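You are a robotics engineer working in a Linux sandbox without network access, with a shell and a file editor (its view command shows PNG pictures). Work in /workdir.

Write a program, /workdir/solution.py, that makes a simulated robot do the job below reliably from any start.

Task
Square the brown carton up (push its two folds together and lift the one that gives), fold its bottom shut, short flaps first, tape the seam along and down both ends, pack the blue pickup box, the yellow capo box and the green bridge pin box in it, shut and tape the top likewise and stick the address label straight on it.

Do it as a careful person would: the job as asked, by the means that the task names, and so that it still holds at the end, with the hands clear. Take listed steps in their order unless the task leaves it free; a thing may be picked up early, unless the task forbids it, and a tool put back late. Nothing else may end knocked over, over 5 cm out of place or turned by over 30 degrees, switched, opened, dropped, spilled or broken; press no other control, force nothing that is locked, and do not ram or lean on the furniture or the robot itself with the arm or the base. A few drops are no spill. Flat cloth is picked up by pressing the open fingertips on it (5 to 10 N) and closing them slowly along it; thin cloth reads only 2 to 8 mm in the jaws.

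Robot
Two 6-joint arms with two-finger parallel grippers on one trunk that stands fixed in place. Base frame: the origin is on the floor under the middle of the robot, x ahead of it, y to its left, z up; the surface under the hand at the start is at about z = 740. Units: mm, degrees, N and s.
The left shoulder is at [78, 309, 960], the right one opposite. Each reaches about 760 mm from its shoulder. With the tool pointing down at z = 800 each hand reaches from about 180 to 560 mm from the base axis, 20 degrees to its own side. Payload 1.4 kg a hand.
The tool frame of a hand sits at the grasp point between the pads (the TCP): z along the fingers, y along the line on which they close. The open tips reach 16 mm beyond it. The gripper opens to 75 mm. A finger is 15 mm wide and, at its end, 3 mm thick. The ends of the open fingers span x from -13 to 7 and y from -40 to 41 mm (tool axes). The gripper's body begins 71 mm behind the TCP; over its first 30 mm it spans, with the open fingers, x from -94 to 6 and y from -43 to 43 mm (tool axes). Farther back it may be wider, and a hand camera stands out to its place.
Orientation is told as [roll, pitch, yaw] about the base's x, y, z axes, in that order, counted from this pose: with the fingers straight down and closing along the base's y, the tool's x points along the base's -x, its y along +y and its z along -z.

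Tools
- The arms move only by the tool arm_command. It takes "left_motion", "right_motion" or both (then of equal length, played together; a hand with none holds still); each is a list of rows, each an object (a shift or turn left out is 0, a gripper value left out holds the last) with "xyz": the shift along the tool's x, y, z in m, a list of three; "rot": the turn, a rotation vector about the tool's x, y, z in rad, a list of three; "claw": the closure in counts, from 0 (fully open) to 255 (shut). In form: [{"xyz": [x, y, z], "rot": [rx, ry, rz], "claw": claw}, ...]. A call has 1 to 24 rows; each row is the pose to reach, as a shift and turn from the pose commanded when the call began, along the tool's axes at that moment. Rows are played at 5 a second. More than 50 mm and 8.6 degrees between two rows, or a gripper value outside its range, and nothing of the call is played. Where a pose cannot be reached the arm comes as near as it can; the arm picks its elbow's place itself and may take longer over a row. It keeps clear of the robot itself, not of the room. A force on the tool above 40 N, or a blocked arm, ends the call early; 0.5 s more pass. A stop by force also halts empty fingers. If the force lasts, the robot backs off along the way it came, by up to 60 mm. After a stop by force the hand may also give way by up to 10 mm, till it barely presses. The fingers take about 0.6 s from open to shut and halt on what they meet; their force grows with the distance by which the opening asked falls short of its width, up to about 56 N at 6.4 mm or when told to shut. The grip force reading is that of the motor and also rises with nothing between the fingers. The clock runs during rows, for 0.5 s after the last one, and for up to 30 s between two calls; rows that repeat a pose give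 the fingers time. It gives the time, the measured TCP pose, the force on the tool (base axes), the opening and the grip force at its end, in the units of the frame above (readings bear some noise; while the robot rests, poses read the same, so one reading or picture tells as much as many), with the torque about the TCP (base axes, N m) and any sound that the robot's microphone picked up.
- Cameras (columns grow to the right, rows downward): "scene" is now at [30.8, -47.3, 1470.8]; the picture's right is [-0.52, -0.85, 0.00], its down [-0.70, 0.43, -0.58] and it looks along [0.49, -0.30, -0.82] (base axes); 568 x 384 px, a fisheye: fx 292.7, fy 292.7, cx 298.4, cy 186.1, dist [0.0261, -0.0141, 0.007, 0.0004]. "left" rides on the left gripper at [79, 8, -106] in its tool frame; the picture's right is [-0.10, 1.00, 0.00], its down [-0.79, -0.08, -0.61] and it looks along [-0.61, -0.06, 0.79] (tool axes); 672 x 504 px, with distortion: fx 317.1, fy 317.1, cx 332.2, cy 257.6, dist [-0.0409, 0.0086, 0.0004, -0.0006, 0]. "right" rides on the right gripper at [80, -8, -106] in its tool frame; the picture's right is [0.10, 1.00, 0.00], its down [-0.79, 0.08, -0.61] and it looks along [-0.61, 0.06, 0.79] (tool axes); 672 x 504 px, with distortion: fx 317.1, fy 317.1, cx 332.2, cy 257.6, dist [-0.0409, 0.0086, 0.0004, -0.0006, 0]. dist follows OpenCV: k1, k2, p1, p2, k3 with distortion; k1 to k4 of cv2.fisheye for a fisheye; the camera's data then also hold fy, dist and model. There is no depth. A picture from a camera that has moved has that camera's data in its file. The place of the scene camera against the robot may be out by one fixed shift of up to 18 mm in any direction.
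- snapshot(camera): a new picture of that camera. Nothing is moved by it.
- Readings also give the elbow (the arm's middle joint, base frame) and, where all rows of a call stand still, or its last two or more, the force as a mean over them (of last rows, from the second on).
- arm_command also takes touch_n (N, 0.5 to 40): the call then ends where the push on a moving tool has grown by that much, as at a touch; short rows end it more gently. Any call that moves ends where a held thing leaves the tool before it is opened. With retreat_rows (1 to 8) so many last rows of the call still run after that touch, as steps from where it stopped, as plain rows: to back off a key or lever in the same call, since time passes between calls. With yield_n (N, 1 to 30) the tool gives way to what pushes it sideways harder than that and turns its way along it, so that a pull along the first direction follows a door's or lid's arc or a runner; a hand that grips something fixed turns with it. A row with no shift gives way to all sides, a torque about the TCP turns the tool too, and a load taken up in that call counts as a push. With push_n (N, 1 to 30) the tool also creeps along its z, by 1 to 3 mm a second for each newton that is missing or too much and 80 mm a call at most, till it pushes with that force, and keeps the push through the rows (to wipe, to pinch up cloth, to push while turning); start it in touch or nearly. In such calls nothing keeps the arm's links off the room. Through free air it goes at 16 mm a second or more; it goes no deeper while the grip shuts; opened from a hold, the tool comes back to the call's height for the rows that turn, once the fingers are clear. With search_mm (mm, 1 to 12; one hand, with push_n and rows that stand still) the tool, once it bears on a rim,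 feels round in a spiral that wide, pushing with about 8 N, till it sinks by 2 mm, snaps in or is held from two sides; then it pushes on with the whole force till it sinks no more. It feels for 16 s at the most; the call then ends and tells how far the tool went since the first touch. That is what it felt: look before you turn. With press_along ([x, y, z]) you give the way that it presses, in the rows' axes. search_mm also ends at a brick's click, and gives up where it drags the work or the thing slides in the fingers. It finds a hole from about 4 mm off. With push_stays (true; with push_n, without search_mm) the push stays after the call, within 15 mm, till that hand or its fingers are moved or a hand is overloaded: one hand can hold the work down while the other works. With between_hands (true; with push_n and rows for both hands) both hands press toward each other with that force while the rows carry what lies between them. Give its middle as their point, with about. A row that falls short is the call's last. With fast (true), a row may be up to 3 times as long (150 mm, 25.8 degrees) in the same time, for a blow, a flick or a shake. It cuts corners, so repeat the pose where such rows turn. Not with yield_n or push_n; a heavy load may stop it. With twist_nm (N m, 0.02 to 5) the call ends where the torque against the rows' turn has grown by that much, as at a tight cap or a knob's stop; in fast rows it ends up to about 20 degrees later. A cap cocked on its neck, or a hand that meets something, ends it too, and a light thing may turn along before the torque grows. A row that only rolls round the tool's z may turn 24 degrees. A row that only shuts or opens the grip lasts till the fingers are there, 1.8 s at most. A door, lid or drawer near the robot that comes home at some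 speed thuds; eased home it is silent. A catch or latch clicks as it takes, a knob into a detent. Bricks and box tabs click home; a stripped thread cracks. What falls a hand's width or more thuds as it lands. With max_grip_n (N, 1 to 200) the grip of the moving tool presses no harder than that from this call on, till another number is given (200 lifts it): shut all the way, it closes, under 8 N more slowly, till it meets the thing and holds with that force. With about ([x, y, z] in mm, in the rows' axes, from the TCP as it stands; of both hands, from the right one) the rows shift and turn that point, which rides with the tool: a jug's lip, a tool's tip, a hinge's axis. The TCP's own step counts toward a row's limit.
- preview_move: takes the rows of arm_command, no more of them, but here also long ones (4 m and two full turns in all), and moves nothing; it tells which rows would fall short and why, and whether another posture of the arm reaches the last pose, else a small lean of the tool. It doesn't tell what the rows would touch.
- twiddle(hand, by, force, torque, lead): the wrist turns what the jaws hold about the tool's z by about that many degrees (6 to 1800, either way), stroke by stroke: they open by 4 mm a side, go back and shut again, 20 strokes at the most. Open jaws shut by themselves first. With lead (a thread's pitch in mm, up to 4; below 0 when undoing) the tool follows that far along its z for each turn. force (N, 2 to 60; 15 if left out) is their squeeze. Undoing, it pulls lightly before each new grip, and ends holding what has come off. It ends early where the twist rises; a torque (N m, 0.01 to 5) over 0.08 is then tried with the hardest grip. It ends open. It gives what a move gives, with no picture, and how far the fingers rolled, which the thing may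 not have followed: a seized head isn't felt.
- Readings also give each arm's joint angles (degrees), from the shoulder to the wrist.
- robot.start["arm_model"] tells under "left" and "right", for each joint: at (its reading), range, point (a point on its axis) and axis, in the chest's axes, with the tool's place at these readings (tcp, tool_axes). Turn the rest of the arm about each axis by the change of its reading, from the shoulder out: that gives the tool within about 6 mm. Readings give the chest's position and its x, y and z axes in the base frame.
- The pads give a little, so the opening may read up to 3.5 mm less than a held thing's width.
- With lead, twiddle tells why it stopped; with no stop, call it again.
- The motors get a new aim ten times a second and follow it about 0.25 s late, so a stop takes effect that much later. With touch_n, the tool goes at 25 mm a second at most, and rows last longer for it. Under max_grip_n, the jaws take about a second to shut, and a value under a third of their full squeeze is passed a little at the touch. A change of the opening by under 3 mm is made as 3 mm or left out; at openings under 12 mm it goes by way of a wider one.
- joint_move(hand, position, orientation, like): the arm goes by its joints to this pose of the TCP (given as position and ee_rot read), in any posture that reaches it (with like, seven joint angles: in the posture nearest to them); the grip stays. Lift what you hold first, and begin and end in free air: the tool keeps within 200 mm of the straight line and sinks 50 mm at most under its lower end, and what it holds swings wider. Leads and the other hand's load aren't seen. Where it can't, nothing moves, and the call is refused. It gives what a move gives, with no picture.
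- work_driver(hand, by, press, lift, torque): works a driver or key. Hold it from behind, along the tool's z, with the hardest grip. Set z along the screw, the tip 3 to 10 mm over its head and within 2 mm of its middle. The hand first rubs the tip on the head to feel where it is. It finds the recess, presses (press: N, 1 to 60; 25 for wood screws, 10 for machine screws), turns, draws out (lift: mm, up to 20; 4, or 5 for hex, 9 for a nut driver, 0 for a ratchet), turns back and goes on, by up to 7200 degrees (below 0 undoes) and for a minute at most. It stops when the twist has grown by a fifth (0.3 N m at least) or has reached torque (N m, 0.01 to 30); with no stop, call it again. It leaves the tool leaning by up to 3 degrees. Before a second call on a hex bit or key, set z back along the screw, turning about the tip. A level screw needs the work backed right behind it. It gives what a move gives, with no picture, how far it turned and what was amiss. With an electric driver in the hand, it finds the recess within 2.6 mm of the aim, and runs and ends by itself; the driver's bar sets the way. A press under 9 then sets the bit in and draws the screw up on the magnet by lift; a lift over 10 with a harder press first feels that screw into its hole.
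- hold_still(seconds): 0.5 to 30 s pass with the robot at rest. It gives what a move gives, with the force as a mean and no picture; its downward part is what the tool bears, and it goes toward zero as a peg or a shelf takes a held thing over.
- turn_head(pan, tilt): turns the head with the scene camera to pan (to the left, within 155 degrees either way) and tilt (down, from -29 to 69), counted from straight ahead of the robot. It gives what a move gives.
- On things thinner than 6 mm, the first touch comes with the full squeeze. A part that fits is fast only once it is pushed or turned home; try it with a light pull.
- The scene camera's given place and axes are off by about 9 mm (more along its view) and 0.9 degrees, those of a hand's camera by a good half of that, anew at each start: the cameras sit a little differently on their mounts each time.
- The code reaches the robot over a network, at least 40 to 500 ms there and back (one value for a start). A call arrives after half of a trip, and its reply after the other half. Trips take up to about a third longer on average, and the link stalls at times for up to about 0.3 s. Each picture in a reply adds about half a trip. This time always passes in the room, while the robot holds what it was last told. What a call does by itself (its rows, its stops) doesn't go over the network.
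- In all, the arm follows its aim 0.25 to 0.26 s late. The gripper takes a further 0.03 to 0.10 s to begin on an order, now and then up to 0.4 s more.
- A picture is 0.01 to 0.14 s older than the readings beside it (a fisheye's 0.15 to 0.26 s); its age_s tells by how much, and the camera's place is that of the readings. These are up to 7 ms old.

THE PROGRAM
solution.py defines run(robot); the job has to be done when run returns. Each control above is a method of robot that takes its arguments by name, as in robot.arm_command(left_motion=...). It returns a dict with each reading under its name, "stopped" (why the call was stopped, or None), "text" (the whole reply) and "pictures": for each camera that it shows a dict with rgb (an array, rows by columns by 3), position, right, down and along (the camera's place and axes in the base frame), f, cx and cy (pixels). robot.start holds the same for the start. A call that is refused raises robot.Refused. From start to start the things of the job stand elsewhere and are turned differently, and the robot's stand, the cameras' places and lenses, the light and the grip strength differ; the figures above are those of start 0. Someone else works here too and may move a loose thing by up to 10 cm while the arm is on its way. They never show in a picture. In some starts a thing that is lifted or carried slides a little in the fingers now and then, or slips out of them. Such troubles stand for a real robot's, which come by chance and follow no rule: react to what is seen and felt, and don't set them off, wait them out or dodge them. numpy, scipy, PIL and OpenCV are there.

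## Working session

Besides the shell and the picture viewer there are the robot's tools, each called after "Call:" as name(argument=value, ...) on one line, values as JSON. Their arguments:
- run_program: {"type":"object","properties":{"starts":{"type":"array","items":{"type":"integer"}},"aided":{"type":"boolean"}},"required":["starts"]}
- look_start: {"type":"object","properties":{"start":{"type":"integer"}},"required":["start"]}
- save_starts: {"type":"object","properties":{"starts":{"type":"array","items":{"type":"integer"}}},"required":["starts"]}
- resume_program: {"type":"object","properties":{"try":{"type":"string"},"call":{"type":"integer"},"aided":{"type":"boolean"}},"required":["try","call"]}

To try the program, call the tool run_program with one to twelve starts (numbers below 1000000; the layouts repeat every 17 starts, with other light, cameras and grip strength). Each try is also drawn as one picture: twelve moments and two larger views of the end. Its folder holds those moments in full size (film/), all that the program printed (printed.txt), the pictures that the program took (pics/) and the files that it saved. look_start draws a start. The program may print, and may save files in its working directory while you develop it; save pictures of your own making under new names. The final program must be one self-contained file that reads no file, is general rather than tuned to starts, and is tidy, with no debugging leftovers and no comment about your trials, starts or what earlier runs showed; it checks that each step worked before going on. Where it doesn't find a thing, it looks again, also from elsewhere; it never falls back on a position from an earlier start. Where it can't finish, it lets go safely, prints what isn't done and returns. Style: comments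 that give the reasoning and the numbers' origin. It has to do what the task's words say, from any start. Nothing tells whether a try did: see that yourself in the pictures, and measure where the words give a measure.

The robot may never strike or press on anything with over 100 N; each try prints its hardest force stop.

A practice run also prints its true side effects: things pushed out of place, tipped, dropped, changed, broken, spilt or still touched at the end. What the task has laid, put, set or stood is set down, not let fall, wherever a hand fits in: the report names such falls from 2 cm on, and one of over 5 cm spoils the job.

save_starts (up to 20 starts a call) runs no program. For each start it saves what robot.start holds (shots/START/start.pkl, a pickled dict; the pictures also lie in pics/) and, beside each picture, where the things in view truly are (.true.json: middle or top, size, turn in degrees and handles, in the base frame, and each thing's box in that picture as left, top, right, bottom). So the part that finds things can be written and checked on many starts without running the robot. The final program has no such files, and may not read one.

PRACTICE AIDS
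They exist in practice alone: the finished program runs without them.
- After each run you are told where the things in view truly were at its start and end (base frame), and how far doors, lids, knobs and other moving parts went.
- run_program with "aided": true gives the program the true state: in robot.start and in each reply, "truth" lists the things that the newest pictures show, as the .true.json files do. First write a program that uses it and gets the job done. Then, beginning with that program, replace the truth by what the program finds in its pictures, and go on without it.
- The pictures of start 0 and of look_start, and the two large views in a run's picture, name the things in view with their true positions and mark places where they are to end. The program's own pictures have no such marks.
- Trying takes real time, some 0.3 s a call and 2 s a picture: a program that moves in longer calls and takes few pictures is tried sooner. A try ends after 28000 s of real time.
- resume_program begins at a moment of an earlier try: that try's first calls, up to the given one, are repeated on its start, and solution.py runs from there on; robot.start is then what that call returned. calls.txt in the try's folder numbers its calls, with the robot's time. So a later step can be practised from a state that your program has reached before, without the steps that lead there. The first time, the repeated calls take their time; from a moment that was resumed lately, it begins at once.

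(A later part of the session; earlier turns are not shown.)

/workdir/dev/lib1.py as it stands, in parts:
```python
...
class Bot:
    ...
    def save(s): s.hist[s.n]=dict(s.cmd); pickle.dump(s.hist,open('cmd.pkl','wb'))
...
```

View /workdir/runs/134_start216/film.png

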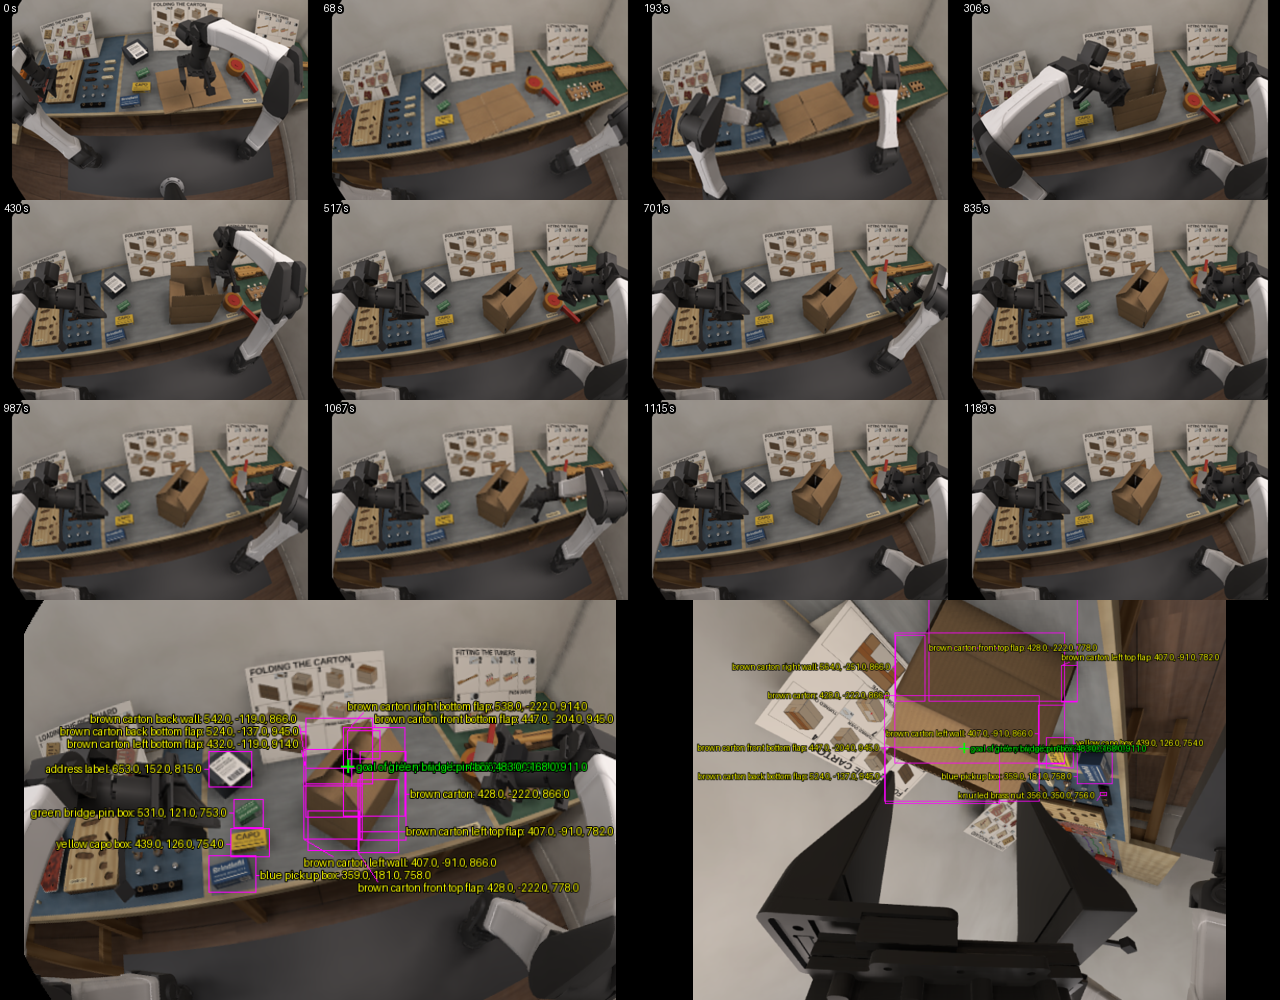

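```bash
cd /workdir; cat src/d_gun.py; sed -n '/def recheck_gun/,/^$/p;/def update/,/def watch/p;/def seize/,/^$/p;/def approach/,/^$/p' src/e_bench.py
```

```text
# ---------------------------------------------------------------- the tape gun
# Its axes: the origin in the middle of the roller, x from the handle toward the head, y toward the
# blade, z along the roller to the open side, which is up where it lies.

ROLLER = 12.0
ROLL, ROLL_RADIUS = np.array([-102.5, 60.3, 0]), 52.5
HANDLE = np.array([-182.0, 32, -5])
SLANT = 10.0
GUN_WEIGHT, GUN_MIDDLE = 4.2, np.array([-120.0, 45, 0])
GUN_BALLS = np.array([[*ROLL[:2] + 28 * np.array([cosd(a), sind(a)]), 0, 28] for a in range(0, 360, 45)] +
                     [[-x, 32, 0, 15] for x in (160, 190, 250, 285)] + [[-45, 22, z, 14] for z in (-16, 14)] +
                     [[0, 0, z, 9] for z in (-18, 16)])


def gun_in_tool(slant):
    """The gun's pose in the frame of the tool that holds it, the camera toward its head."""
    R = (rot_z(180) @ rpy(0, slant, 0)).T
    return Pose(-R @ HANDLE, R)


def wielding(held, roller, R):
    """The tool's pose for a pose of the gun."""
    tool = R @ held.R.T
    return Pose(roller - tool @ held.p, tool)


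def gun_axes(way, lean):
    """The gun upright on its way, the blade behind, the handle leaning ahead."""
    x, y = -sind(lean) * way - cosd(lean) * Z, -cosd(lean) * way + sind(lean) * Z
    return np.column_stack([x, y, np.cross(x, y)])


def on_seam(carton, s):
    """The roller's middle, and the way that it presses, s mm along the tape from the middle of the seam."""
    way = carton.way
    flat, arc = LONG / 2 + CARD, np.pi / 2 * ROLLER
    bend = np.sign(s) * np.clip(90 * (abs(s) - flat) / arc, 0, 90)
    out = cosd(bend) * Z + sind(bend) * way
    return carton.middle + np.clip(s, -flat, flat) * way + (FACE - max(0, abs(s) - flat - arc)) * Z + ROLLER * out, -out


def rolling(carton, held, s, lean, force, gap=0.0):
    """The right hand's pose with the roller s mm along the tape."""
    roller, press = on_seam(carton, s)
    return wielding(held, roller - gap * press, gun_axes(carton.way, lean)).pushing(force * press, roller)


def gun_balls(held):
    return np.column_stack([held.p + GUN_BALLS[:, :3] @ held.R.T, GUN_BALLS[:, 3]])


def gun_blocks(gun):
    """Blocks round the handle, the roll and the head of the lying gun."""
    return [Block(gun.p + gun.R @ [x, y, 1], gun.R @ rot_z(angle), size) for x, y, angle, size in (
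        (-231, 32, 0, [126, 30, 40]), (-111, 65, 0, [88, 88, 58]), (-41, 15, -25, [115, 40, 58]))]
    def approach(self, poses, widths, recheck=None):
        """Brings hands just short of a thing, looks whether it is still there, and corrects them by what is seen.

    def seize(self, arm, what, least, most, **options):
        """Shuts the jaws, and makes sure by their opening that the thing is between them."""
        self.body.grip({arm: 0}, **options)
        if arm.width > most:
            self.body.grip({arm: 0})
        DEV.note('seize', what, arm.width, self.body.reply[arm.name + '_grip_force'])  #dev
        if not least <= arm.width <= most:
            raise Trouble(f"the {arm.name} hand has no proper hold of the {what}")

    def update(self, views, guess=False):
        """Finds all things anew. Returns the names of those that don't show, which are taken to be where they were."""
        carton = find_carton(views, [like for like in (self.carton, self.expected) if like], self.taped, self.things(), guess)
        self.carton, self.expected = carton or self.carton, None if carton else self.expected
        walls, found = self.carton.blocks(), {"carton": carton}
        # The next station's green mat could pass for a box.
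        area = AREA if self.border is None else ((self.front, self.border - STATION + 40), (AREA[1][0], self.border + 100))
        for name in BOXES:
            if name not in self.packed:
                found[name] = find_box(views, name, walls + self.things([name]), self.boxes.get(name), TABLE, area)
                self.boxes.update({name: found[name]} if found[name] else {})
        found["gun"] = find_gun(views, walls + self.things(["gun"]), self.gun)
        self.gun = found["gun"] or self.gun
        self.gun_home = self.gun_home or self.gun
        if 1 in self.taped:
            self.stuck = find_stuck_label(views, self.carton, self.things()) or self.stuck
        if not self.stuck:
            found["label"] = find_label(views, walls + self.things(["feeder", "label"]), self.label)
            self.label = found["label"] or self.label
            self.feeder = self.label and feeder_under(self.label)
        return [name for name, thing in found.items() if not thing]

    def watch(self, thoroughly=False):
```

```bash
cd /workdir; python3 - <<'E'
from PIL import Image
d='runs/134_start216/pics/'
fs=['417_scene','424_right','427_right','434_right','461_right','493_right','609_right','615_right','599_scene']
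W=Image.new('RGB',(3*600,3*440))
for i,f in enumerate(fs):
    im=Image.open(d+f+'.png').convert('RGB'); 
    if 'right' in f: im=im.rotate(180)
    im.thumbnail((600,440)); W.paste(im,((i%3)*600,(i//3)*440))
W.save('tmp/v216.png')
E
sed -n 1,78p src/g_tape.py; sed -n '/^def find_gun/,/^def [a-z_]*(/p' src/d_things.py; grep -n "def gun_model" -A30 src/d_things.py
```

```text
# ------------------------------------------------------------------ taping

# Places on a strip, in mm from the middle of the seam: just short of the carton's edge, just round it, and the end.
TOP = LONG / 2 + CARD - 10
WALL = TOP + 10 + np.pi / 2 * ROLLER + 12
FOOT = WALL - 12 + LEG
LAST_LEAN = 46      # of the gun on its way down; below 41 degrees the blade bears on the wall, and cuts
HOLD_LEANS = (34, 38, 42, 46, 52, 60)       # of the hand that holds the flaps down; the less it leans, the harder it can press


def shut(carton):
    return carton.bent({(side, carton.upper_end): 90 for side in Carton.SIDES})


def fingertips(carton, s, w, above, force, lean, heading, roll):
    """The left hand's pose with its fingertips on the shut face, s mm along the seam and w mm behind it."""
    way = carton.way
    toward, tip = -rot_z(heading) @ way, carton.middle + s * way + w * np.cross(way, Z) + (FACE + above) * Z
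    return touching(tip, -Z, leaning(toward, lean, -toward) @ rot_z(roll)).pushing(-force * Z, tip)


def straddling(carton, above, force, lean):
    """The left hand's pose with a fingertip on each long flap. Leaning, it would slide back; a seventh of its force stops that."""
    return fingertips(carton, 60, 0, above, force, lean, 0, 0).pushing(-force / 7 * carton.way)


def shifted_gun(gun, by, degrees):
    """The gun, shifted, and turned about its middle, as it lies flat there."""
    R = rot_z(yaw_of(gun.R) + degrees)
    return Pose((gun.p + by + (gun.R - R) @ GUN_MIDDLE) * [1, 1, 0] + (TABLE + 28) * Z, R)


def propped(gun):
    return gun.R[2, 2] < cosd(5)


def gun_offset(gun, goal):
    return (goal.p - gun.p + (goal.R - gun.R) @ GUN_MIDDLE) * [1, 1, 0], wrap(yaw_of(goal.R) - yaw_of(gun.R))


def gun_apart(gun, goal):
    """How far the gun is from the goal, in mm; a degree counts as two."""
    shift, degrees = gun_offset(gun, goal)
    return max(np.linalg.norm(shift), 2 * abs(degrees))


def tape_shown(views, carton, others):
    """Which share of its right leg, of the seam and of its left leg shows tape; None for a part that is hidden.

    The tape has the hue of the bare card beside it, but twice its saturation; at 70 degrees from
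    straight on, 1.25 times, and beyond that its sheen hides it.
    """
    shares = []
    for first, last in ((-WALL - 20, -WALL + 7), (-TOP, TOP + 1), (WALL - 6, WALL + 21)):
        roller, press = np.array([on_seam(carton, s) for s in np.arange(first, last, 5)]).transpose(1, 0, 2)
        spots = (roller + (ROLLER - 1) * press)[:, None] + np.array([-12, 0, 12, -50, 50])[:, None] * np.cross(carton.way, Z)
        shown, taped = np.zeros((2, len(spots)), bool)
        for view in views:
            seen, saturation = view.sees(spots, carton.blocks() + others), sample(view.colours[1].astype(np.float32), view.pixels(spots))
            if seen[:, 3:].sum() > 3:
                taped |= seen[:, :3].all(1) & (saturation[:, :3].mean(1) > 1.14 * np.median(saturation[:, 3:][seen[:, 3:]]))
                shown |= taped | seen[:, :3].all(1) & (unit(spots.mean((0, 1)) - view.p) @ press[0] > cosd(68))
        shares.append(taped[shown].mean() if shown.sum() > 2 else None)
        DEV.note('      tape', shown.sum(), taped.sum())  #dev
    return shares


class Taper(Folder):
    """The steps with the tape gun."""

    def recheck_gun(self, views):
        gun = find_gun(views, self.carton.blocks(), self.gun)
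        if not gun or np.linalg.norm(gun_offset(self.gun, gun)[0]) > 20:
            raise Trouble("the gun is not where it was")
        self.gun = gun
        DEV.watched(self, 'gun')  #dev
def find_gun(views, others, near=None):
    """The gun lying on its plate: flat, or else propped up on something."""
    def lying(x):
        R = rot_z(x[2]) @ rot_y(x[4]) @ rot_x(x[5])
        lowest = min((R @ [along, across, -28])[2] for along, across in ((12, 0), (-60, 90), (-150, 90), (-160, 20)))
        return Pose([*x[:2] - (R @ ROLL)[:2], TABLE - lowest + x[3]], R)

    @functools.cache
    def anywhere():
        red = [Block([0, 0, TABLE + 45], np.eye(3), [62, 62, 1]), Block([-126, -27, 0], np.eye(3), [130, 24, 1])]
        return list(candidates(views, "red", red, *AREA, np.arange(-180, 180, 8), others, 3))

    def starts(tilts):
        if near:
            yield [*(near.p + near.R @ ROLL)[:2], yaw_of(near.R), 0, *Rotation.from_matrix(near.R).as_euler("ZYX", True)[1:] * (len(tilts) > 1)]
        yield from ([*start, 0, *tilt] for start in anywhere() for tilt in tilts)

    best, merit = None, SURE
    for tilts, loose, doubt in (([(0, 0)], [7, 7, 4, 2, 0.1, 0.1], 0), ([(12, 0), (6, 10), (6, -10), (-8, 0)], [10, 10, 5, 4, 7, 7], 0.12)):
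        if merit < 0.78:
            x, share = best_fit(lambda x: gun_marks(lying(x)), starts(tilts), loose, views, GUN_PAINTS, others, 7, 0.7)
            DEV.note('gun', x, round(share, 2))  #dev
            if share > merit + (doubt if best else 0):
                best, merit = lying(x), share
    return best


def find_gun_in_hand(view, hand, near):
```

View /workdir/tmp/v216.png

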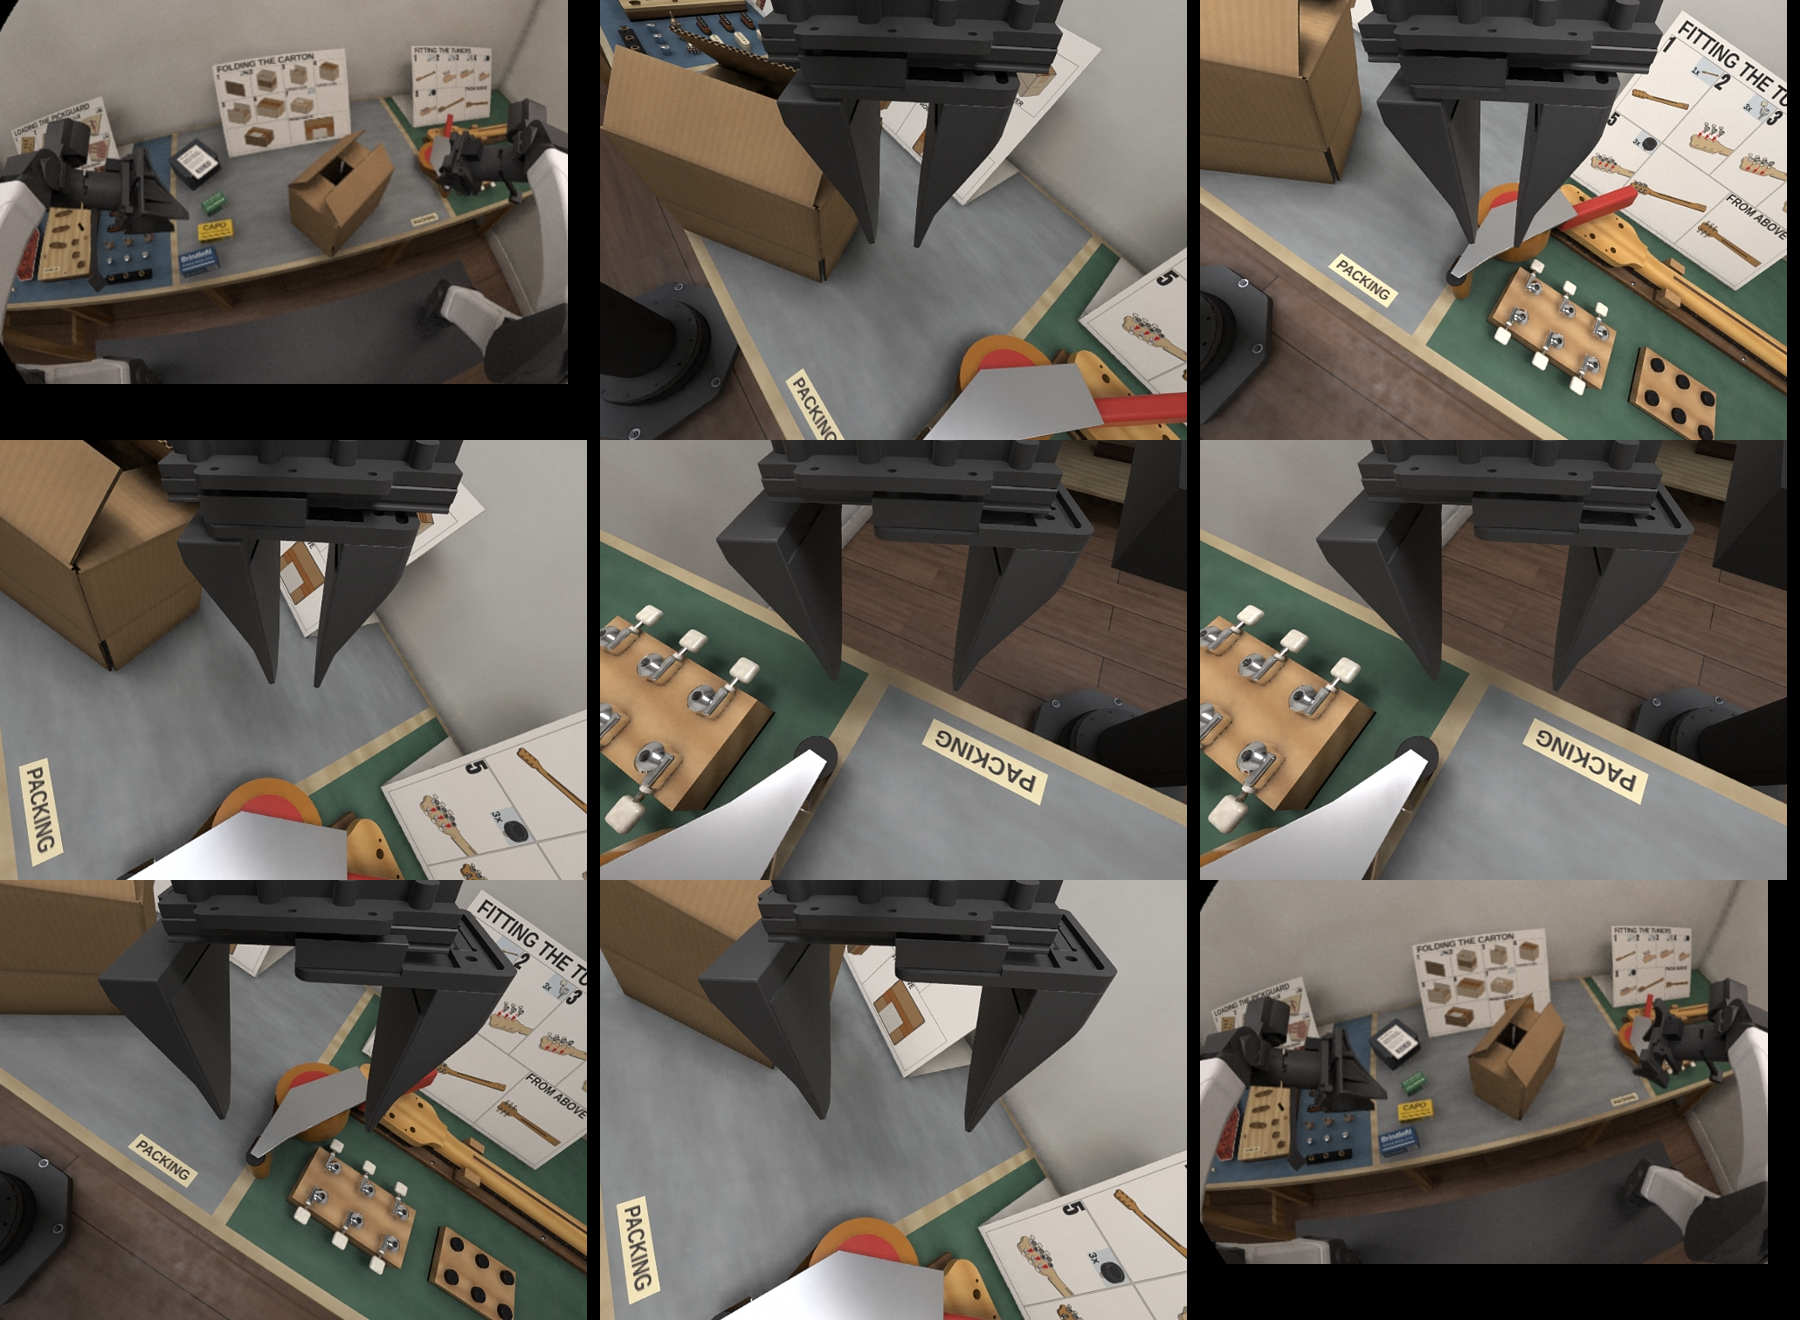

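```bash
cd /workdir; cmp solution.py bak/solution_134.py && echo same
```

```text
same
```

Call:
run_program(starts=[220,221], aided=false)

```text
start 220: the program ran to its end; ended at 1718 s after 947 calls; force stops 0; side effects: none; picture: runs/135_start220/film.png
truly, at the start (base frame, mm): brown carton middle [455.0, -85.0, 742.0], turned -79.0 degrees; blue pickup box middle [288.0, 241.0, 758.0], turned 101.0 degrees; brown carton inside top [411.0, -94.0, 818.0], turned -79.0 degrees; yellow capo box middle [369.0, 109.0, 754.0], turned 133.0 degrees; green bridge pin box middle [414.0, 231.0, 753.0], turned -61.0 degrees; address label middle [660.0, 143.0, 815.0], turned -98.0 degrees; brown carton left bottom flap middle [365.0, -67.0, 748.0], turned to 0.0 degrees (shut 90.0, open 0.0); brown carton front bottom flap middle [368.0, -102.0, 742.0], turned to 0.0 degrees (shut 90.0, open 0.0); brown carton left wall middle [448.0, -51.0, 748.0], turned to 2.0 degrees (shut 90.0, open 0.0); chrome dome knob middle [360.0, 340.0, 749.0], turned -90.0 degrees; knurled brass nut middle [306.0, 350.0, 756.0], turned -90.0 degrees; new potentiometer middle [413.0, 331.0, 758.0], turned -90.0 degrees; brown carton back bottom flap middle [396.0, -249.0, 751.0], turned to 0.0 degrees (shut 90.0, open 0.0); cream coil cover middle [472.0, 330.0, 749.0], turned -90.0 degrees; knurled brass nut middle [306.0, 400.0, 756.0], turned -90.0 degrees; brown carton back wall middle [484.0, -232.0, 751.0], turned to 178.0 degrees (shut 90.0, open 0.0)
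truly, at the end (base frame, mm): brown carton middle [495.0, -166.0, 792.0], turned -96.0 degrees; address label middle [421.0, -165.0, 845.0], turned 174.0 degrees; brown carton right top flap middle [409.0, -234.0, 838.0], turned to 92.3 degrees (shut 90.0, open 0.0); brown carton right wall middle [406.0, -272.0, 792.0], turned to 87.9 degrees (shut 90.0, open 0.0); brown carton back top flap middle [379.0, -160.0, 843.0], turned to 90.2 degrees (shut 90.0, open 0.0); brown carton front top flap middle [457.0, -162.0, 843.0], turned to 90.4 degrees (shut 90.0, open 0.0); brown carton back wall middle [341.0, -156.0, 792.0], turned to 92.1 degrees (shut 90.0, open 0.0); red tape gun middle [454.0, -420.0, 769.0], turned 8.0 degrees; brown carton left top flap middle [427.0, -88.0, 835.0], turned to 96.0 degrees (shut 90.0, open 0.0); brown carton left wall middle [430.0, -50.0, 792.0], turned to 87.9 degrees (shut 90.0, open 0.0); knurled brass nut middle [306.0, 350.0, 756.0], turned -90.0 degrees; chrome dome knob middle [360.0, 340.0, 749.0], turned -90.0 degrees; bass side tuner middle [332.0, -650.0, 766.0], turned -90.0 degrees; new potentiometer middle [413.0, 331.0, 758.0], turned -90.0 degrees; treble side tuner middle [405.0, -650.0, 766.0], turned -90.0 degrees; knurled brass nut middle [306.0, 400.0, 756.0], turned -90.0 degrees
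truly, parts that move: brown carton left bottom flap turns from 90 (shut) to 0 (open) degrees: 0 at the start, 0 to 166.2 on the way, 89.7 at the end; brown carton front bottom flap turns from 90 (shut) to 0 (open) degrees: 0 at the start, -2.4 to 90.4 on the way, 90 at the end; brown carton left wall turns from 90 (shut) to 0 (open) degrees: 2 at the start, 2 to 135 on the way, 87.9 at the end; brown carton back bottom flap turns from 90 (shut) to 0 (open) degrees: 0 at the start, -14 to 90.4 on the way, 90 at the end; brown carton back wall turns from 90 (shut) to 0 (open) degrees: 178 at the start, 45 to 178 on the way, 92.1 at the end; brown carton left top flap turns from 90 (shut) to 0 (open) degrees: 0 at the start, 0 to 166.6 on the way, 96 at the end; brown carton front top flap turns from 90 (shut) to 0 (open) degrees: 0 at the start, -9.2 to 90.5 on the way, 90.4 at the end; brown carton right bottom flap turns from 90 (shut) to 0 (open) degrees: -0 at the start, -0 to 165.9 on the way, 89.7 at the end
The carton is packed, taped and labelled.

start 221: the program ran to its end; ended at 1780 s after 952 calls; force stops 0; side effects: none; picture: runs/135_start221/film.png
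truly, at the start (base frame, mm): brown carton middle [316.0, -141.0, 742.0], turned -73.0 degrees; blue pickup box middle [301.0, 97.0, 758.0], turned 33.0 degrees; brown carton inside top [274.0, -154.0, 818.0], turned -73.0 degrees; yellow capo box middle [437.0, 114.0, 754.0], turned 108.0 degrees; green bridge pin box middle [465.0, 1.0, 753.0], turned -165.0 degrees; address label middle [571.0, 99.0, 815.0], turned -75.0 degrees; brown carton back wall middle [361.0, -284.0, 751.0], turned to 178.0 degrees (shut 90.0, open 0.0); brown carton back bottom flap middle [276.0, -310.0, 751.0], turned to 0.0 degrees (shut 90.0, open 0.0); brown carton front bottom flap middle [232.0, -167.0, 742.0], turned to 0.0 degrees (shut 90.0, open 0.0); brown carton left wall middle [306.0, -107.0, 748.0], turned to 2.0 degrees (shut 90.0, open 0.0); brown carton back top flap middle [446.0, -257.0, 751.0], turned to 0.0 degrees (shut 90.0, open 0.0); brown carton left bottom flap middle [225.0, -132.0, 748.0], turned to 0.0 degrees (shut 90.0, open 0.0); brown carton front top flap middle [401.0, -114.0, 742.0], turned to 0.0 degrees (shut 90.0, open 0.0); chrome dome knob middle [310.0, 240.0, 749.0], turned -90.0 degrees; new potentiometer middle [363.0, 231.0, 758.0], turned -90.0 degrees; brown carton left top flap middle [387.0, -82.0, 748.0], turned to 0.0 degrees (shut 90.0, open 0.0)
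truly, at the end (base frame, mm): brown carton middle [476.0, -165.0, 792.0], turned -54.0 degrees; address label middle [418.0, -212.0, 845.0], turned -144.0 degrees; brown carton back top flap middle [386.0, -238.0, 843.0], turned to 90.1 degrees (shut 90.0, open 0.0); brown carton back wall middle [355.0, -260.0, 792.0], turned to 92.6 degrees (shut 90.0, open 0.0); brown carton right top flap middle [457.0, -273.0, 838.0], turned to 91.7 degrees (shut 90.0, open 0.0); brown carton left top flap middle [374.0, -152.0, 837.0], turned to 93.4 degrees (shut 90.0, open 0.0); brown carton front top flap middle [445.0, -187.0, 843.0], turned to 90.2 degrees (shut 90.0, open 0.0); brown carton right wall middle [480.0, -303.0, 792.0], turned to 87.4 degrees (shut 90.0, open 0.0); brown carton back bottom flap middle [386.0, -237.0, 742.0], turned to 90.0 degrees (shut 90.0, open 0.0); knurled brass nut middle [256.0, 250.0, 756.0], turned -90.0 degrees; chrome dome knob middle [310.0, 240.0, 749.0], turned -90.0 degrees; brown carton left wall middle [350.0, -122.0, 792.0], turned to 87.4 degrees (shut 90.0, open 0.0); new potentiometer middle [363.0, 231.0, 758.0], turned -90.0 degrees; knurled brass nut middle [256.0, 300.0, 756.0], turned -90.0 degrees; cream coil cover middle [422.0, 230.0, 749.0], turned -90.0 degrees; chrome dome knob middle [310.0, 300.0, 749.0], turned -90.0 degrees
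truly, parts that move: brown carton back wall turns from 90 (shut) to 0 (open) degrees: 178 at the start, 45 to 178 on the way, 92.6 at the end; brown carton back bottom flap turns from 90 (shut) to 0 (open) degrees: 0 at the start, -14.1 to 90.3 on the way, 90 at the end; brown carton front bottom flap turns from 90 (shut) to 0 (open) degrees: 0 at the start, -2.7 to 90.4 on the way, 89.9 at the end; brown carton left wall turns from 90 (shut) to 0 (open) degrees: 2 at the start, 2 to 135 on the way, 87.4 at the end; brown carton back top flap turns from 90 (shut) to 0 (open) degrees: 0 at the start, 0 to 90.4 on the way, 90.1 at the end; brown carton left bottom flap turns from 90 (shut) to 0 (open) degrees: 0 at the start, 0 to 166.7 on the way, 89.7 at the end; brown carton front top flap turns from 90 (shut) to 0 (open) degrees: 0 at the start, -9.3 to 90.4 on the way, 90.2 at the end; brown carton left top flap turns from 90 (shut) to 0 (open) degrees: 0 at the start, -0.4 to 166.6 on the way, 93.4 at the end
The carton is packed, taped and labelled.
```

```bash
cd /workdir; cmp solution.py bak/solution_134.py && cmp solution.py runs/135_start221/solution.py && echo same; cat tmp/endw.py; export OMP_NUM_THREADS=1 OPENBLAS_NUM_THREADS=1
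python3 tmp/endw.py tmp/end_a.png 134_start209,430,-213,-54 134_start211,491,-173,-48 134_start214,476,-183,-50 134_start215,432,-206,-54 134_start217,427,-211,-55
python3 tmp/endw.py tmp/end_b.png 134_start218,421,-212,-54 134_start219,428,-213,-54 135_start220,418,-161,-96 135_start221,415,-212,-54
cat tmp/slips.py; python3 tmp/slips.py tmp/slips.png 134_start214 134_start216 134_start217 134_start211 134_start209
```

```text
same
# endw.py out run,x,y,yaw... : contents (last hand picture with the yellow box well in view), far end wall, near end wall/top
import sys,glob,json,re,cv2,numpy as np
W,H=300,240
def cam(f):
    d=json.load(open(f[:-4]+'.json')); return d,np.array(d['position']),np.column_stack([d['right'],d['down'],d['along']])
def crop(f,P,half):
    d,p,R=cam(f); im=cv2.imread(f)
    K=np.array([[d['f'],0,d['cx']],[0,d['fy'],d['cy']],[0,0,1]]); dist=np.array(d['dist'],float)
    a=P-p; far=np.linalg.norm(a); a/=far; r=np.cross(a,[0,0,1.]); r/=np.linalg.norm(r); dn=np.cross(a,r)
    u,w=np.meshgrid(np.linspace(-1,1,W),np.linspace(-.8,.8,H))
    rays=(a*far+u[...,None]*half*r+w[...,None]*half*dn)@R
    if d['model']=='fisheye': uv=cv2.fisheye.projectPoints(rays.reshape(-1,1,3),np.zeros(3),np.zeros(3),K,dist[:4])[0]
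    else: uv=cv2.projectPoints(rays.reshape(-1,1,3),np.zeros(3),np.zeros(3),K,dist)[0]
    uv=uv.reshape(H,W,2).astype(np.float32)
    o=cv2.remap(im,uv[...,0],uv[...,1],cv2.INTER_CUBIC).astype(float)
    return np.clip(o*190/np.percentile(o,92),0,255).astype(np.uint8)
num=lambda f:int(re.search(r'/(\d+)_\w+\.png',f).group(1))
rows=[]
for arg in sys.argv[2:]:
    run,x,y,yaw=arg.split(','); P=np.array([float(x),float(y),795.]); way=np.array([np.cos(np.radians(float(yaw))),np.sin(np.radians(float(yaw))),0])
    F=sorted(glob.glob(f'/workdir/runs/{run}/pics/*_left.png')+glob.glob(f'/workdir/runs/{run}/pics/*_right.png'),key=num)
    last=num(F[-1]); late=[f for f in F if num(f)>last-175]
    def merit(f,s):
        d,p,R=cam(f); e=P+s*113*way; v=(e-p)@R
        return ((p-e)@(s*way))/np.linalg.norm(p-e)**2*(v[2]>0.8*np.linalg.norm(v))*(1+num(f)/3000)
    far=max(late,key=lambda f:merit(f,1))
    # contents: the most yellow among the last pictures that show any, from above
    best=[]
    for f in F[::-1]:
        d,p,R=cam(f)
        if R[2,2]>-0.6 or num(f)>last-200: continue
        im=cv2.GaussianBlur(cv2.imread(f),(0,0),2).astype(float)+4; r,b=np.log(im[...,2]/im[...,1]),np.log(im[...,0]/im[...,1])
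        m=(abs(np.degrees(np.arctan2(b,r))+82)<8)&(np.hypot(r,b)>0.75)&(im[...,1]>40)
        if m.sum()>500: best.append((f,m)); 
        if len(best)>=1: break
    f,m=best[0]; ys,xs=np.nonzero(m); im=cv2.imread(f); cx,cy=int(np.clip(np.median(xs),190,672-190)),int(np.clip(np.median(ys),152,504-152))
    o=cv2.resize(im[cy-152:cy+152,cx-190:cx+190],(W,H),interpolation=cv2.INTER_AREA).astype(float); o=np.clip(o*200/np.percentile(o,92),0,255).astype(np.uint8)
    row=np.hstack([o,crop(far,P+113*way,120),crop([f for f in F if 'left' in f][-1],P,175)]).copy()
    cv2.putText(row,f'{run[4:]} {num(f)}',(5,20),0,0.6,(0,255,255),2); cv2.putText(row,f'{num(far)}/{last}',(W+5,20),0,0.6,(0,255,255),2); rows.append(row)
while len(rows)%2: rows.append(rows[0]*0)
cv2.imwrite(sys.argv[1],np.vstack([np.hstack(rows[i:i+2]) for i in range(0,len(rows),2)]))
# slips.py out run... : for each thorough look (after a broken-off step): the last hand picture before, and the scene then
import sys,glob,json,re,cv2,numpy as np
src=open('/workdir/src/e_bench.py').read()
ns={}; m=re.search(r'^SEARCH = (.*?\]\])\n',src,re.S|re.M) or re.search(r'^SEARCH = (.*?)\n\n',src,re.S|re.M); S=eval(m.group(1))
name,eye,target=S[0][0]
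num=lambda f:int(re.search(r'/(\d+)_\w+\.\w+',f).group(1))
rows=[]
for run in sys.argv[2:]:
    P=sorted(glob.glob(f'/workdir/runs/{run}/pics/*.png'),key=num)
    for i,f in enumerate(P):
        if f.endswith(name+'.png') and num(f)>90:
            d=json.load(open(f[:-4]+'.json')); p=np.array(d['position'])
            if min(np.linalg.norm(p-np.add(eye,[b,0,0])) for b in (0,-50,-100))<30 and i>3 and {x.split('_')[-1] for x in P[i-3:i]}=={'scene.png','left.png','right.png'}:
                sc=[x for x in P[i-3:i] if 'scene' in x][0]; before=[x for x in P[:i-3] if 'scene' not in x][-1]
                a=cv2.resize(cv2.imread(before),(320,240),interpolation=cv2.INTER_AREA); b=cv2.resize(cv2.imread(sc)[60:260,140:460],(384,240),interpolation=cv2.INTER_CUBIC)
                row=np.hstack([a,b]).copy(); cv2.putText(row,f'{run[4:]} {num(before)} -> {num(sc)}',(5,20),0,0.6,(0,255,255),2); rows.append(row)
while len(rows)%2: rows.append(rows[0]*0)
cv2.imwrite(sys.argv[1],np.vstack([np.hstack(rows[i:i+2]) for i in range(0,len(rows),2)])); print(len(rows))
12
```

View /workdir/tmp/end_a.png

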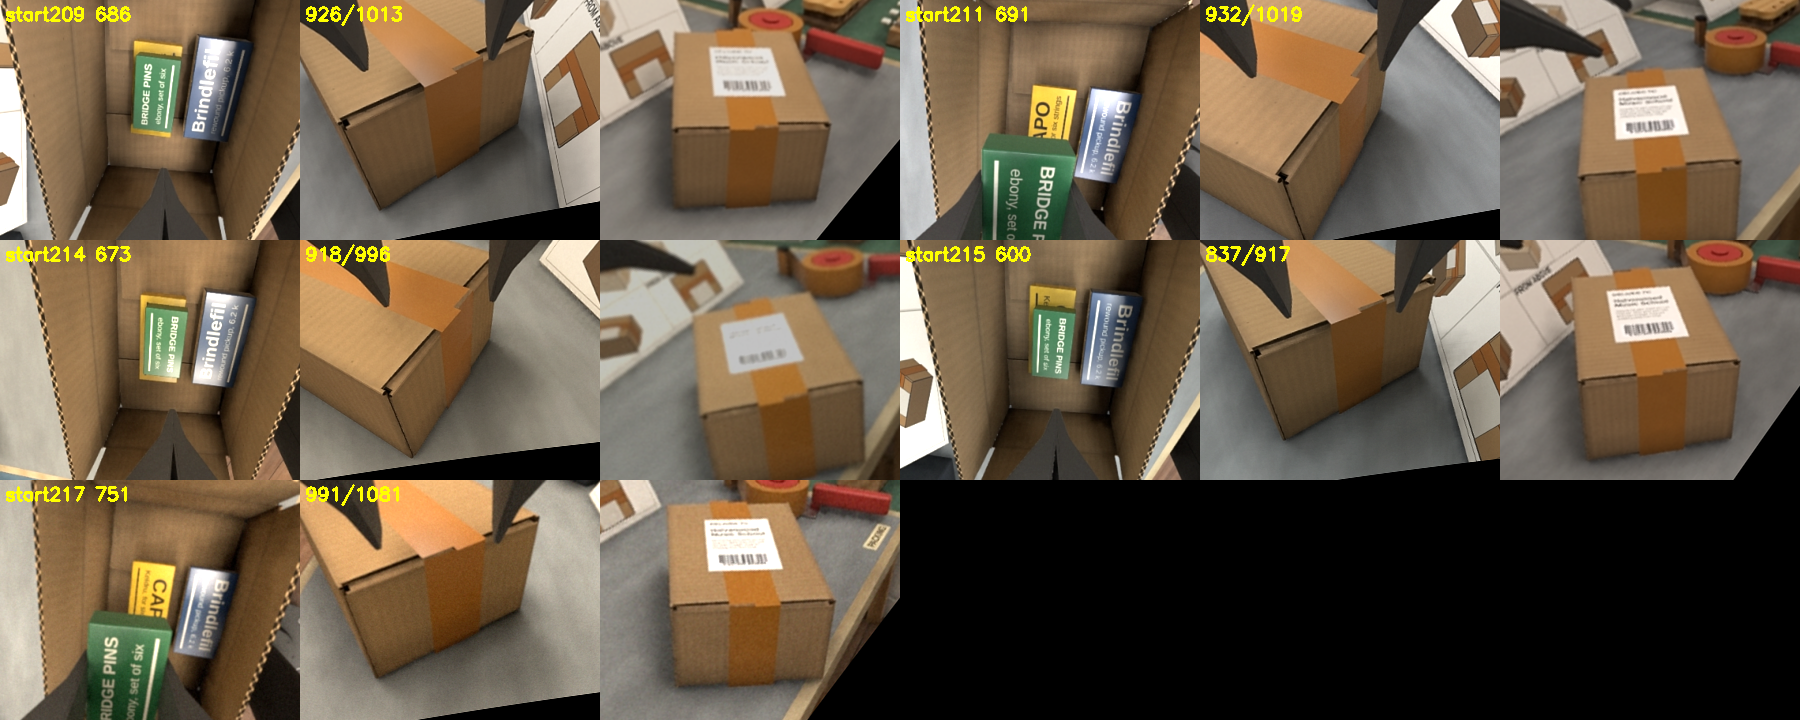

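View /workdir/tmp/end_b.png

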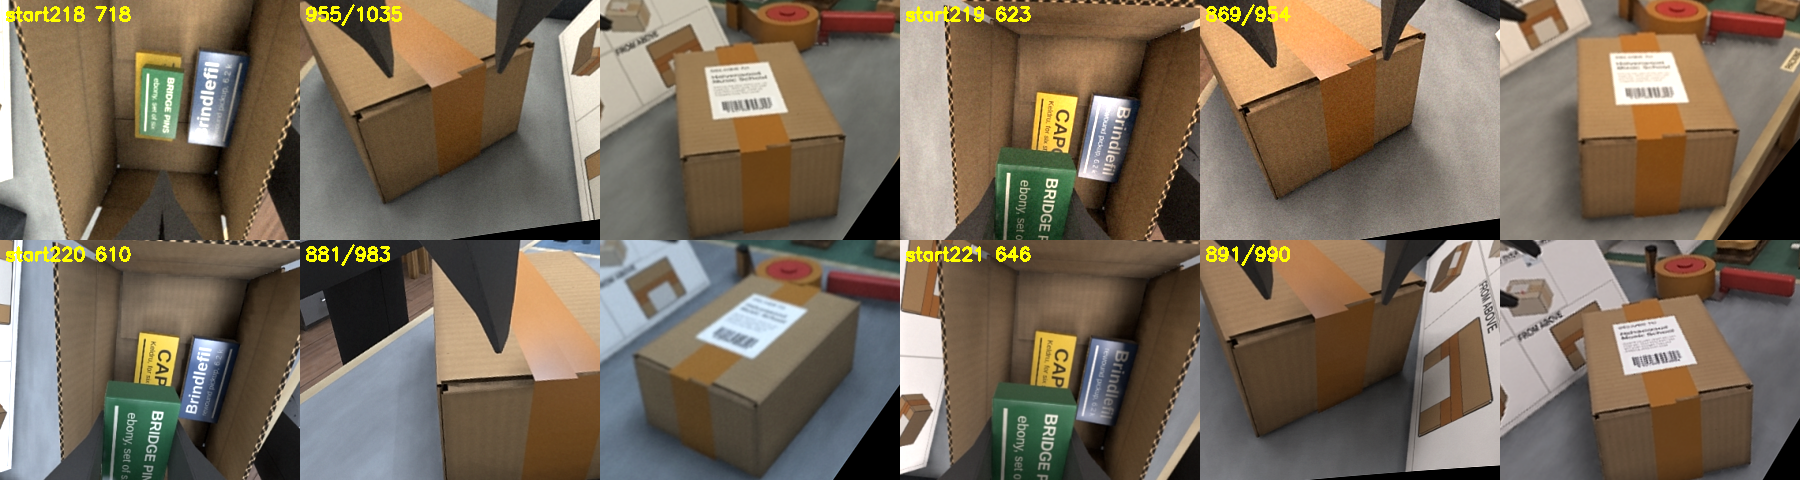

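View /workdir/tmp/slips.png

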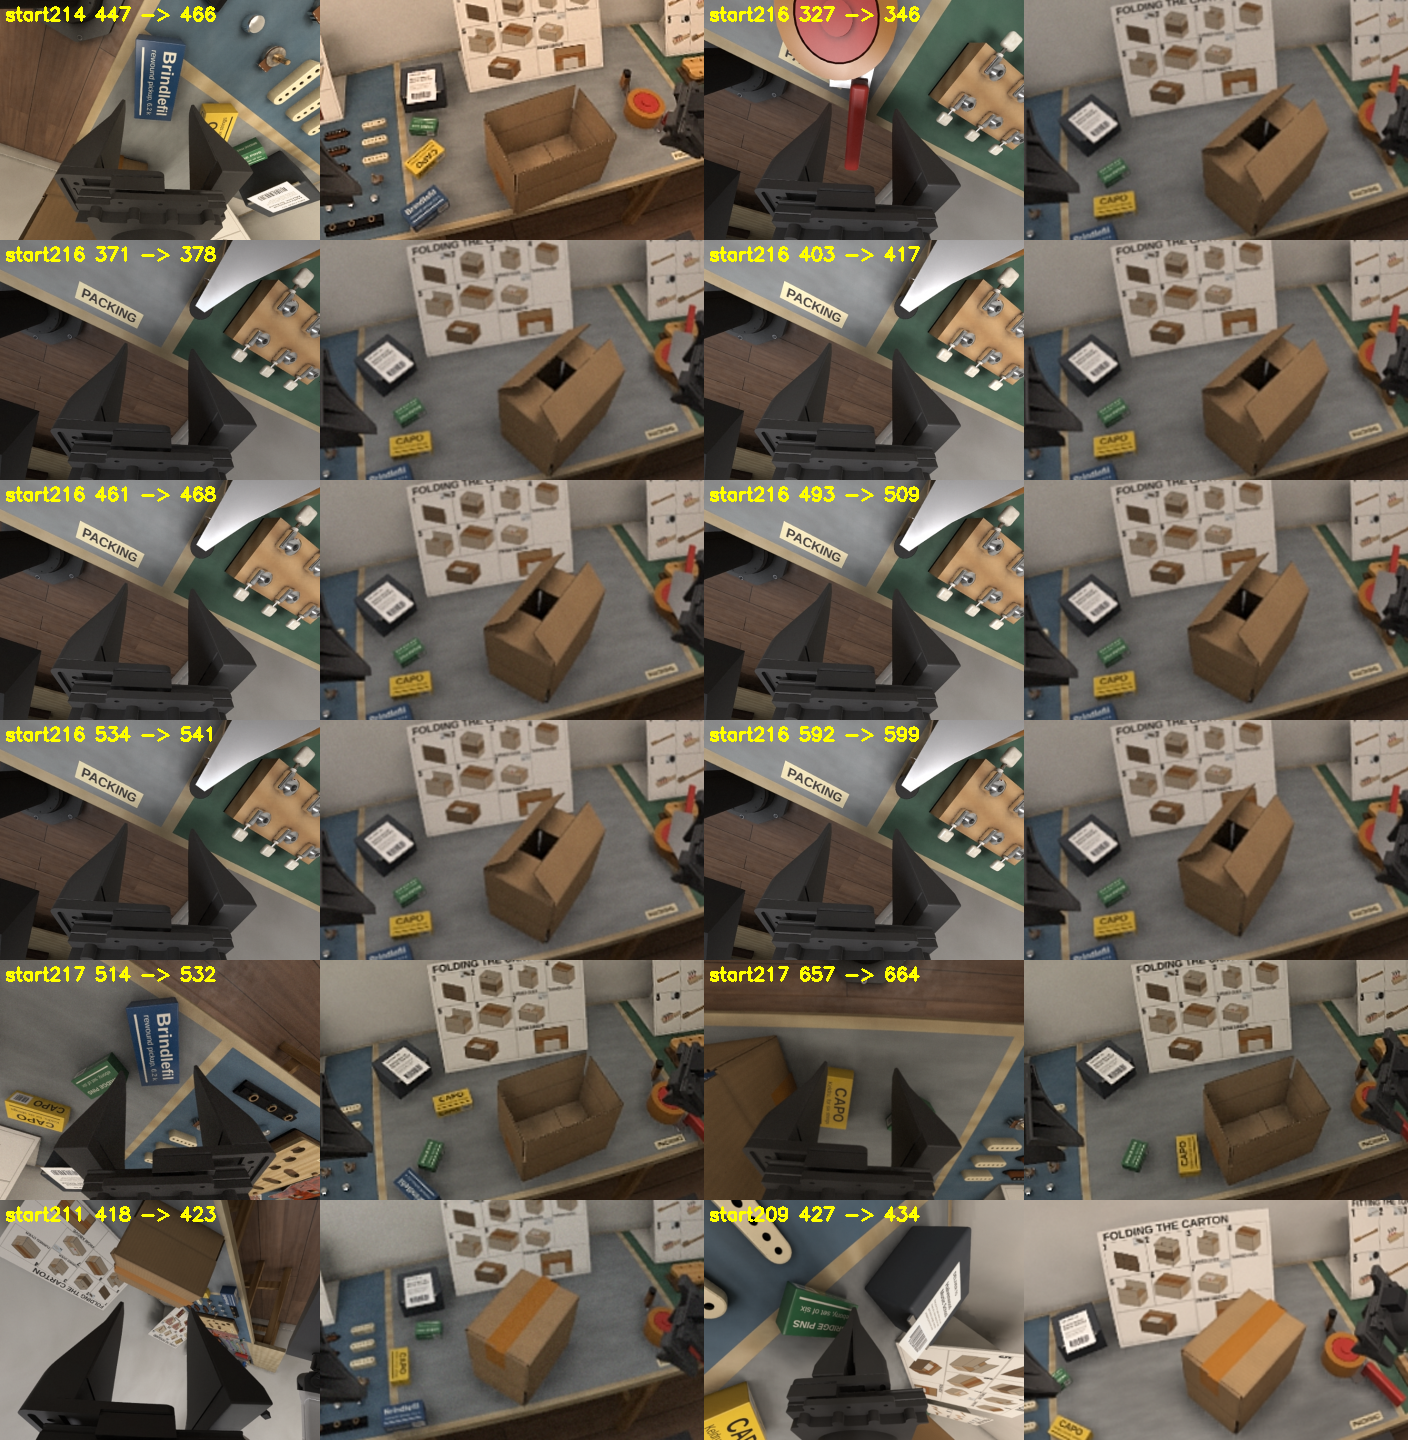

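```bash
cd /workdir; python3 - <<'E'
import glob,re,cv2,numpy as np
num=lambda f:int(re.search(r'/(\d+)_\w+\.png',f).group(1))
rows=[]
for run,n in (('134_start211',691),('134_start217',751),('134_start219',623),('135_start220',610),('135_start221',646)):
    P=sorted(glob.glob(f'runs/{run}/pics/*.png'),key=num)
    r=[f for f in P if num(f)>n and 'right' in f][0]; s=[f for f in P if num(f)>num(r) and 'scene' in f][0]
    a=cv2.resize(cv2.imread(r),(400,300),interpolation=cv2.INTER_AREA); b=cv2.resize(cv2.imread(s)[50:275,130:490],(480,300),interpolation=cv2.INTER_CUBIC)
    row=np.hstack([a,b]).copy(); cv2.putText(row,f'{run[4:]} {num(r)} {num(s)}',(5,20),0,0.6,(0,255,255),2); rows.append(row)
rows.append(rows[0]*0)
cv2.imwrite('tmp/green.png',np.vstack([np.hstack(rows[i:i+2]) for i in range(0,6,2)]))
E
grep -nE "DEV|#dev|open\(|pickle|truth|imwrite|imread" solution.py; grep -nE "^(import|from) " solution.py
```

```text
13:import collections
14:import contextlib
15:import functools
16:import itertools
17:import re
19:import cv2
20:import numpy as np
21:from scipy.spatial.distance import cdist
22:from scipy.spatial.transform import Rotation
```

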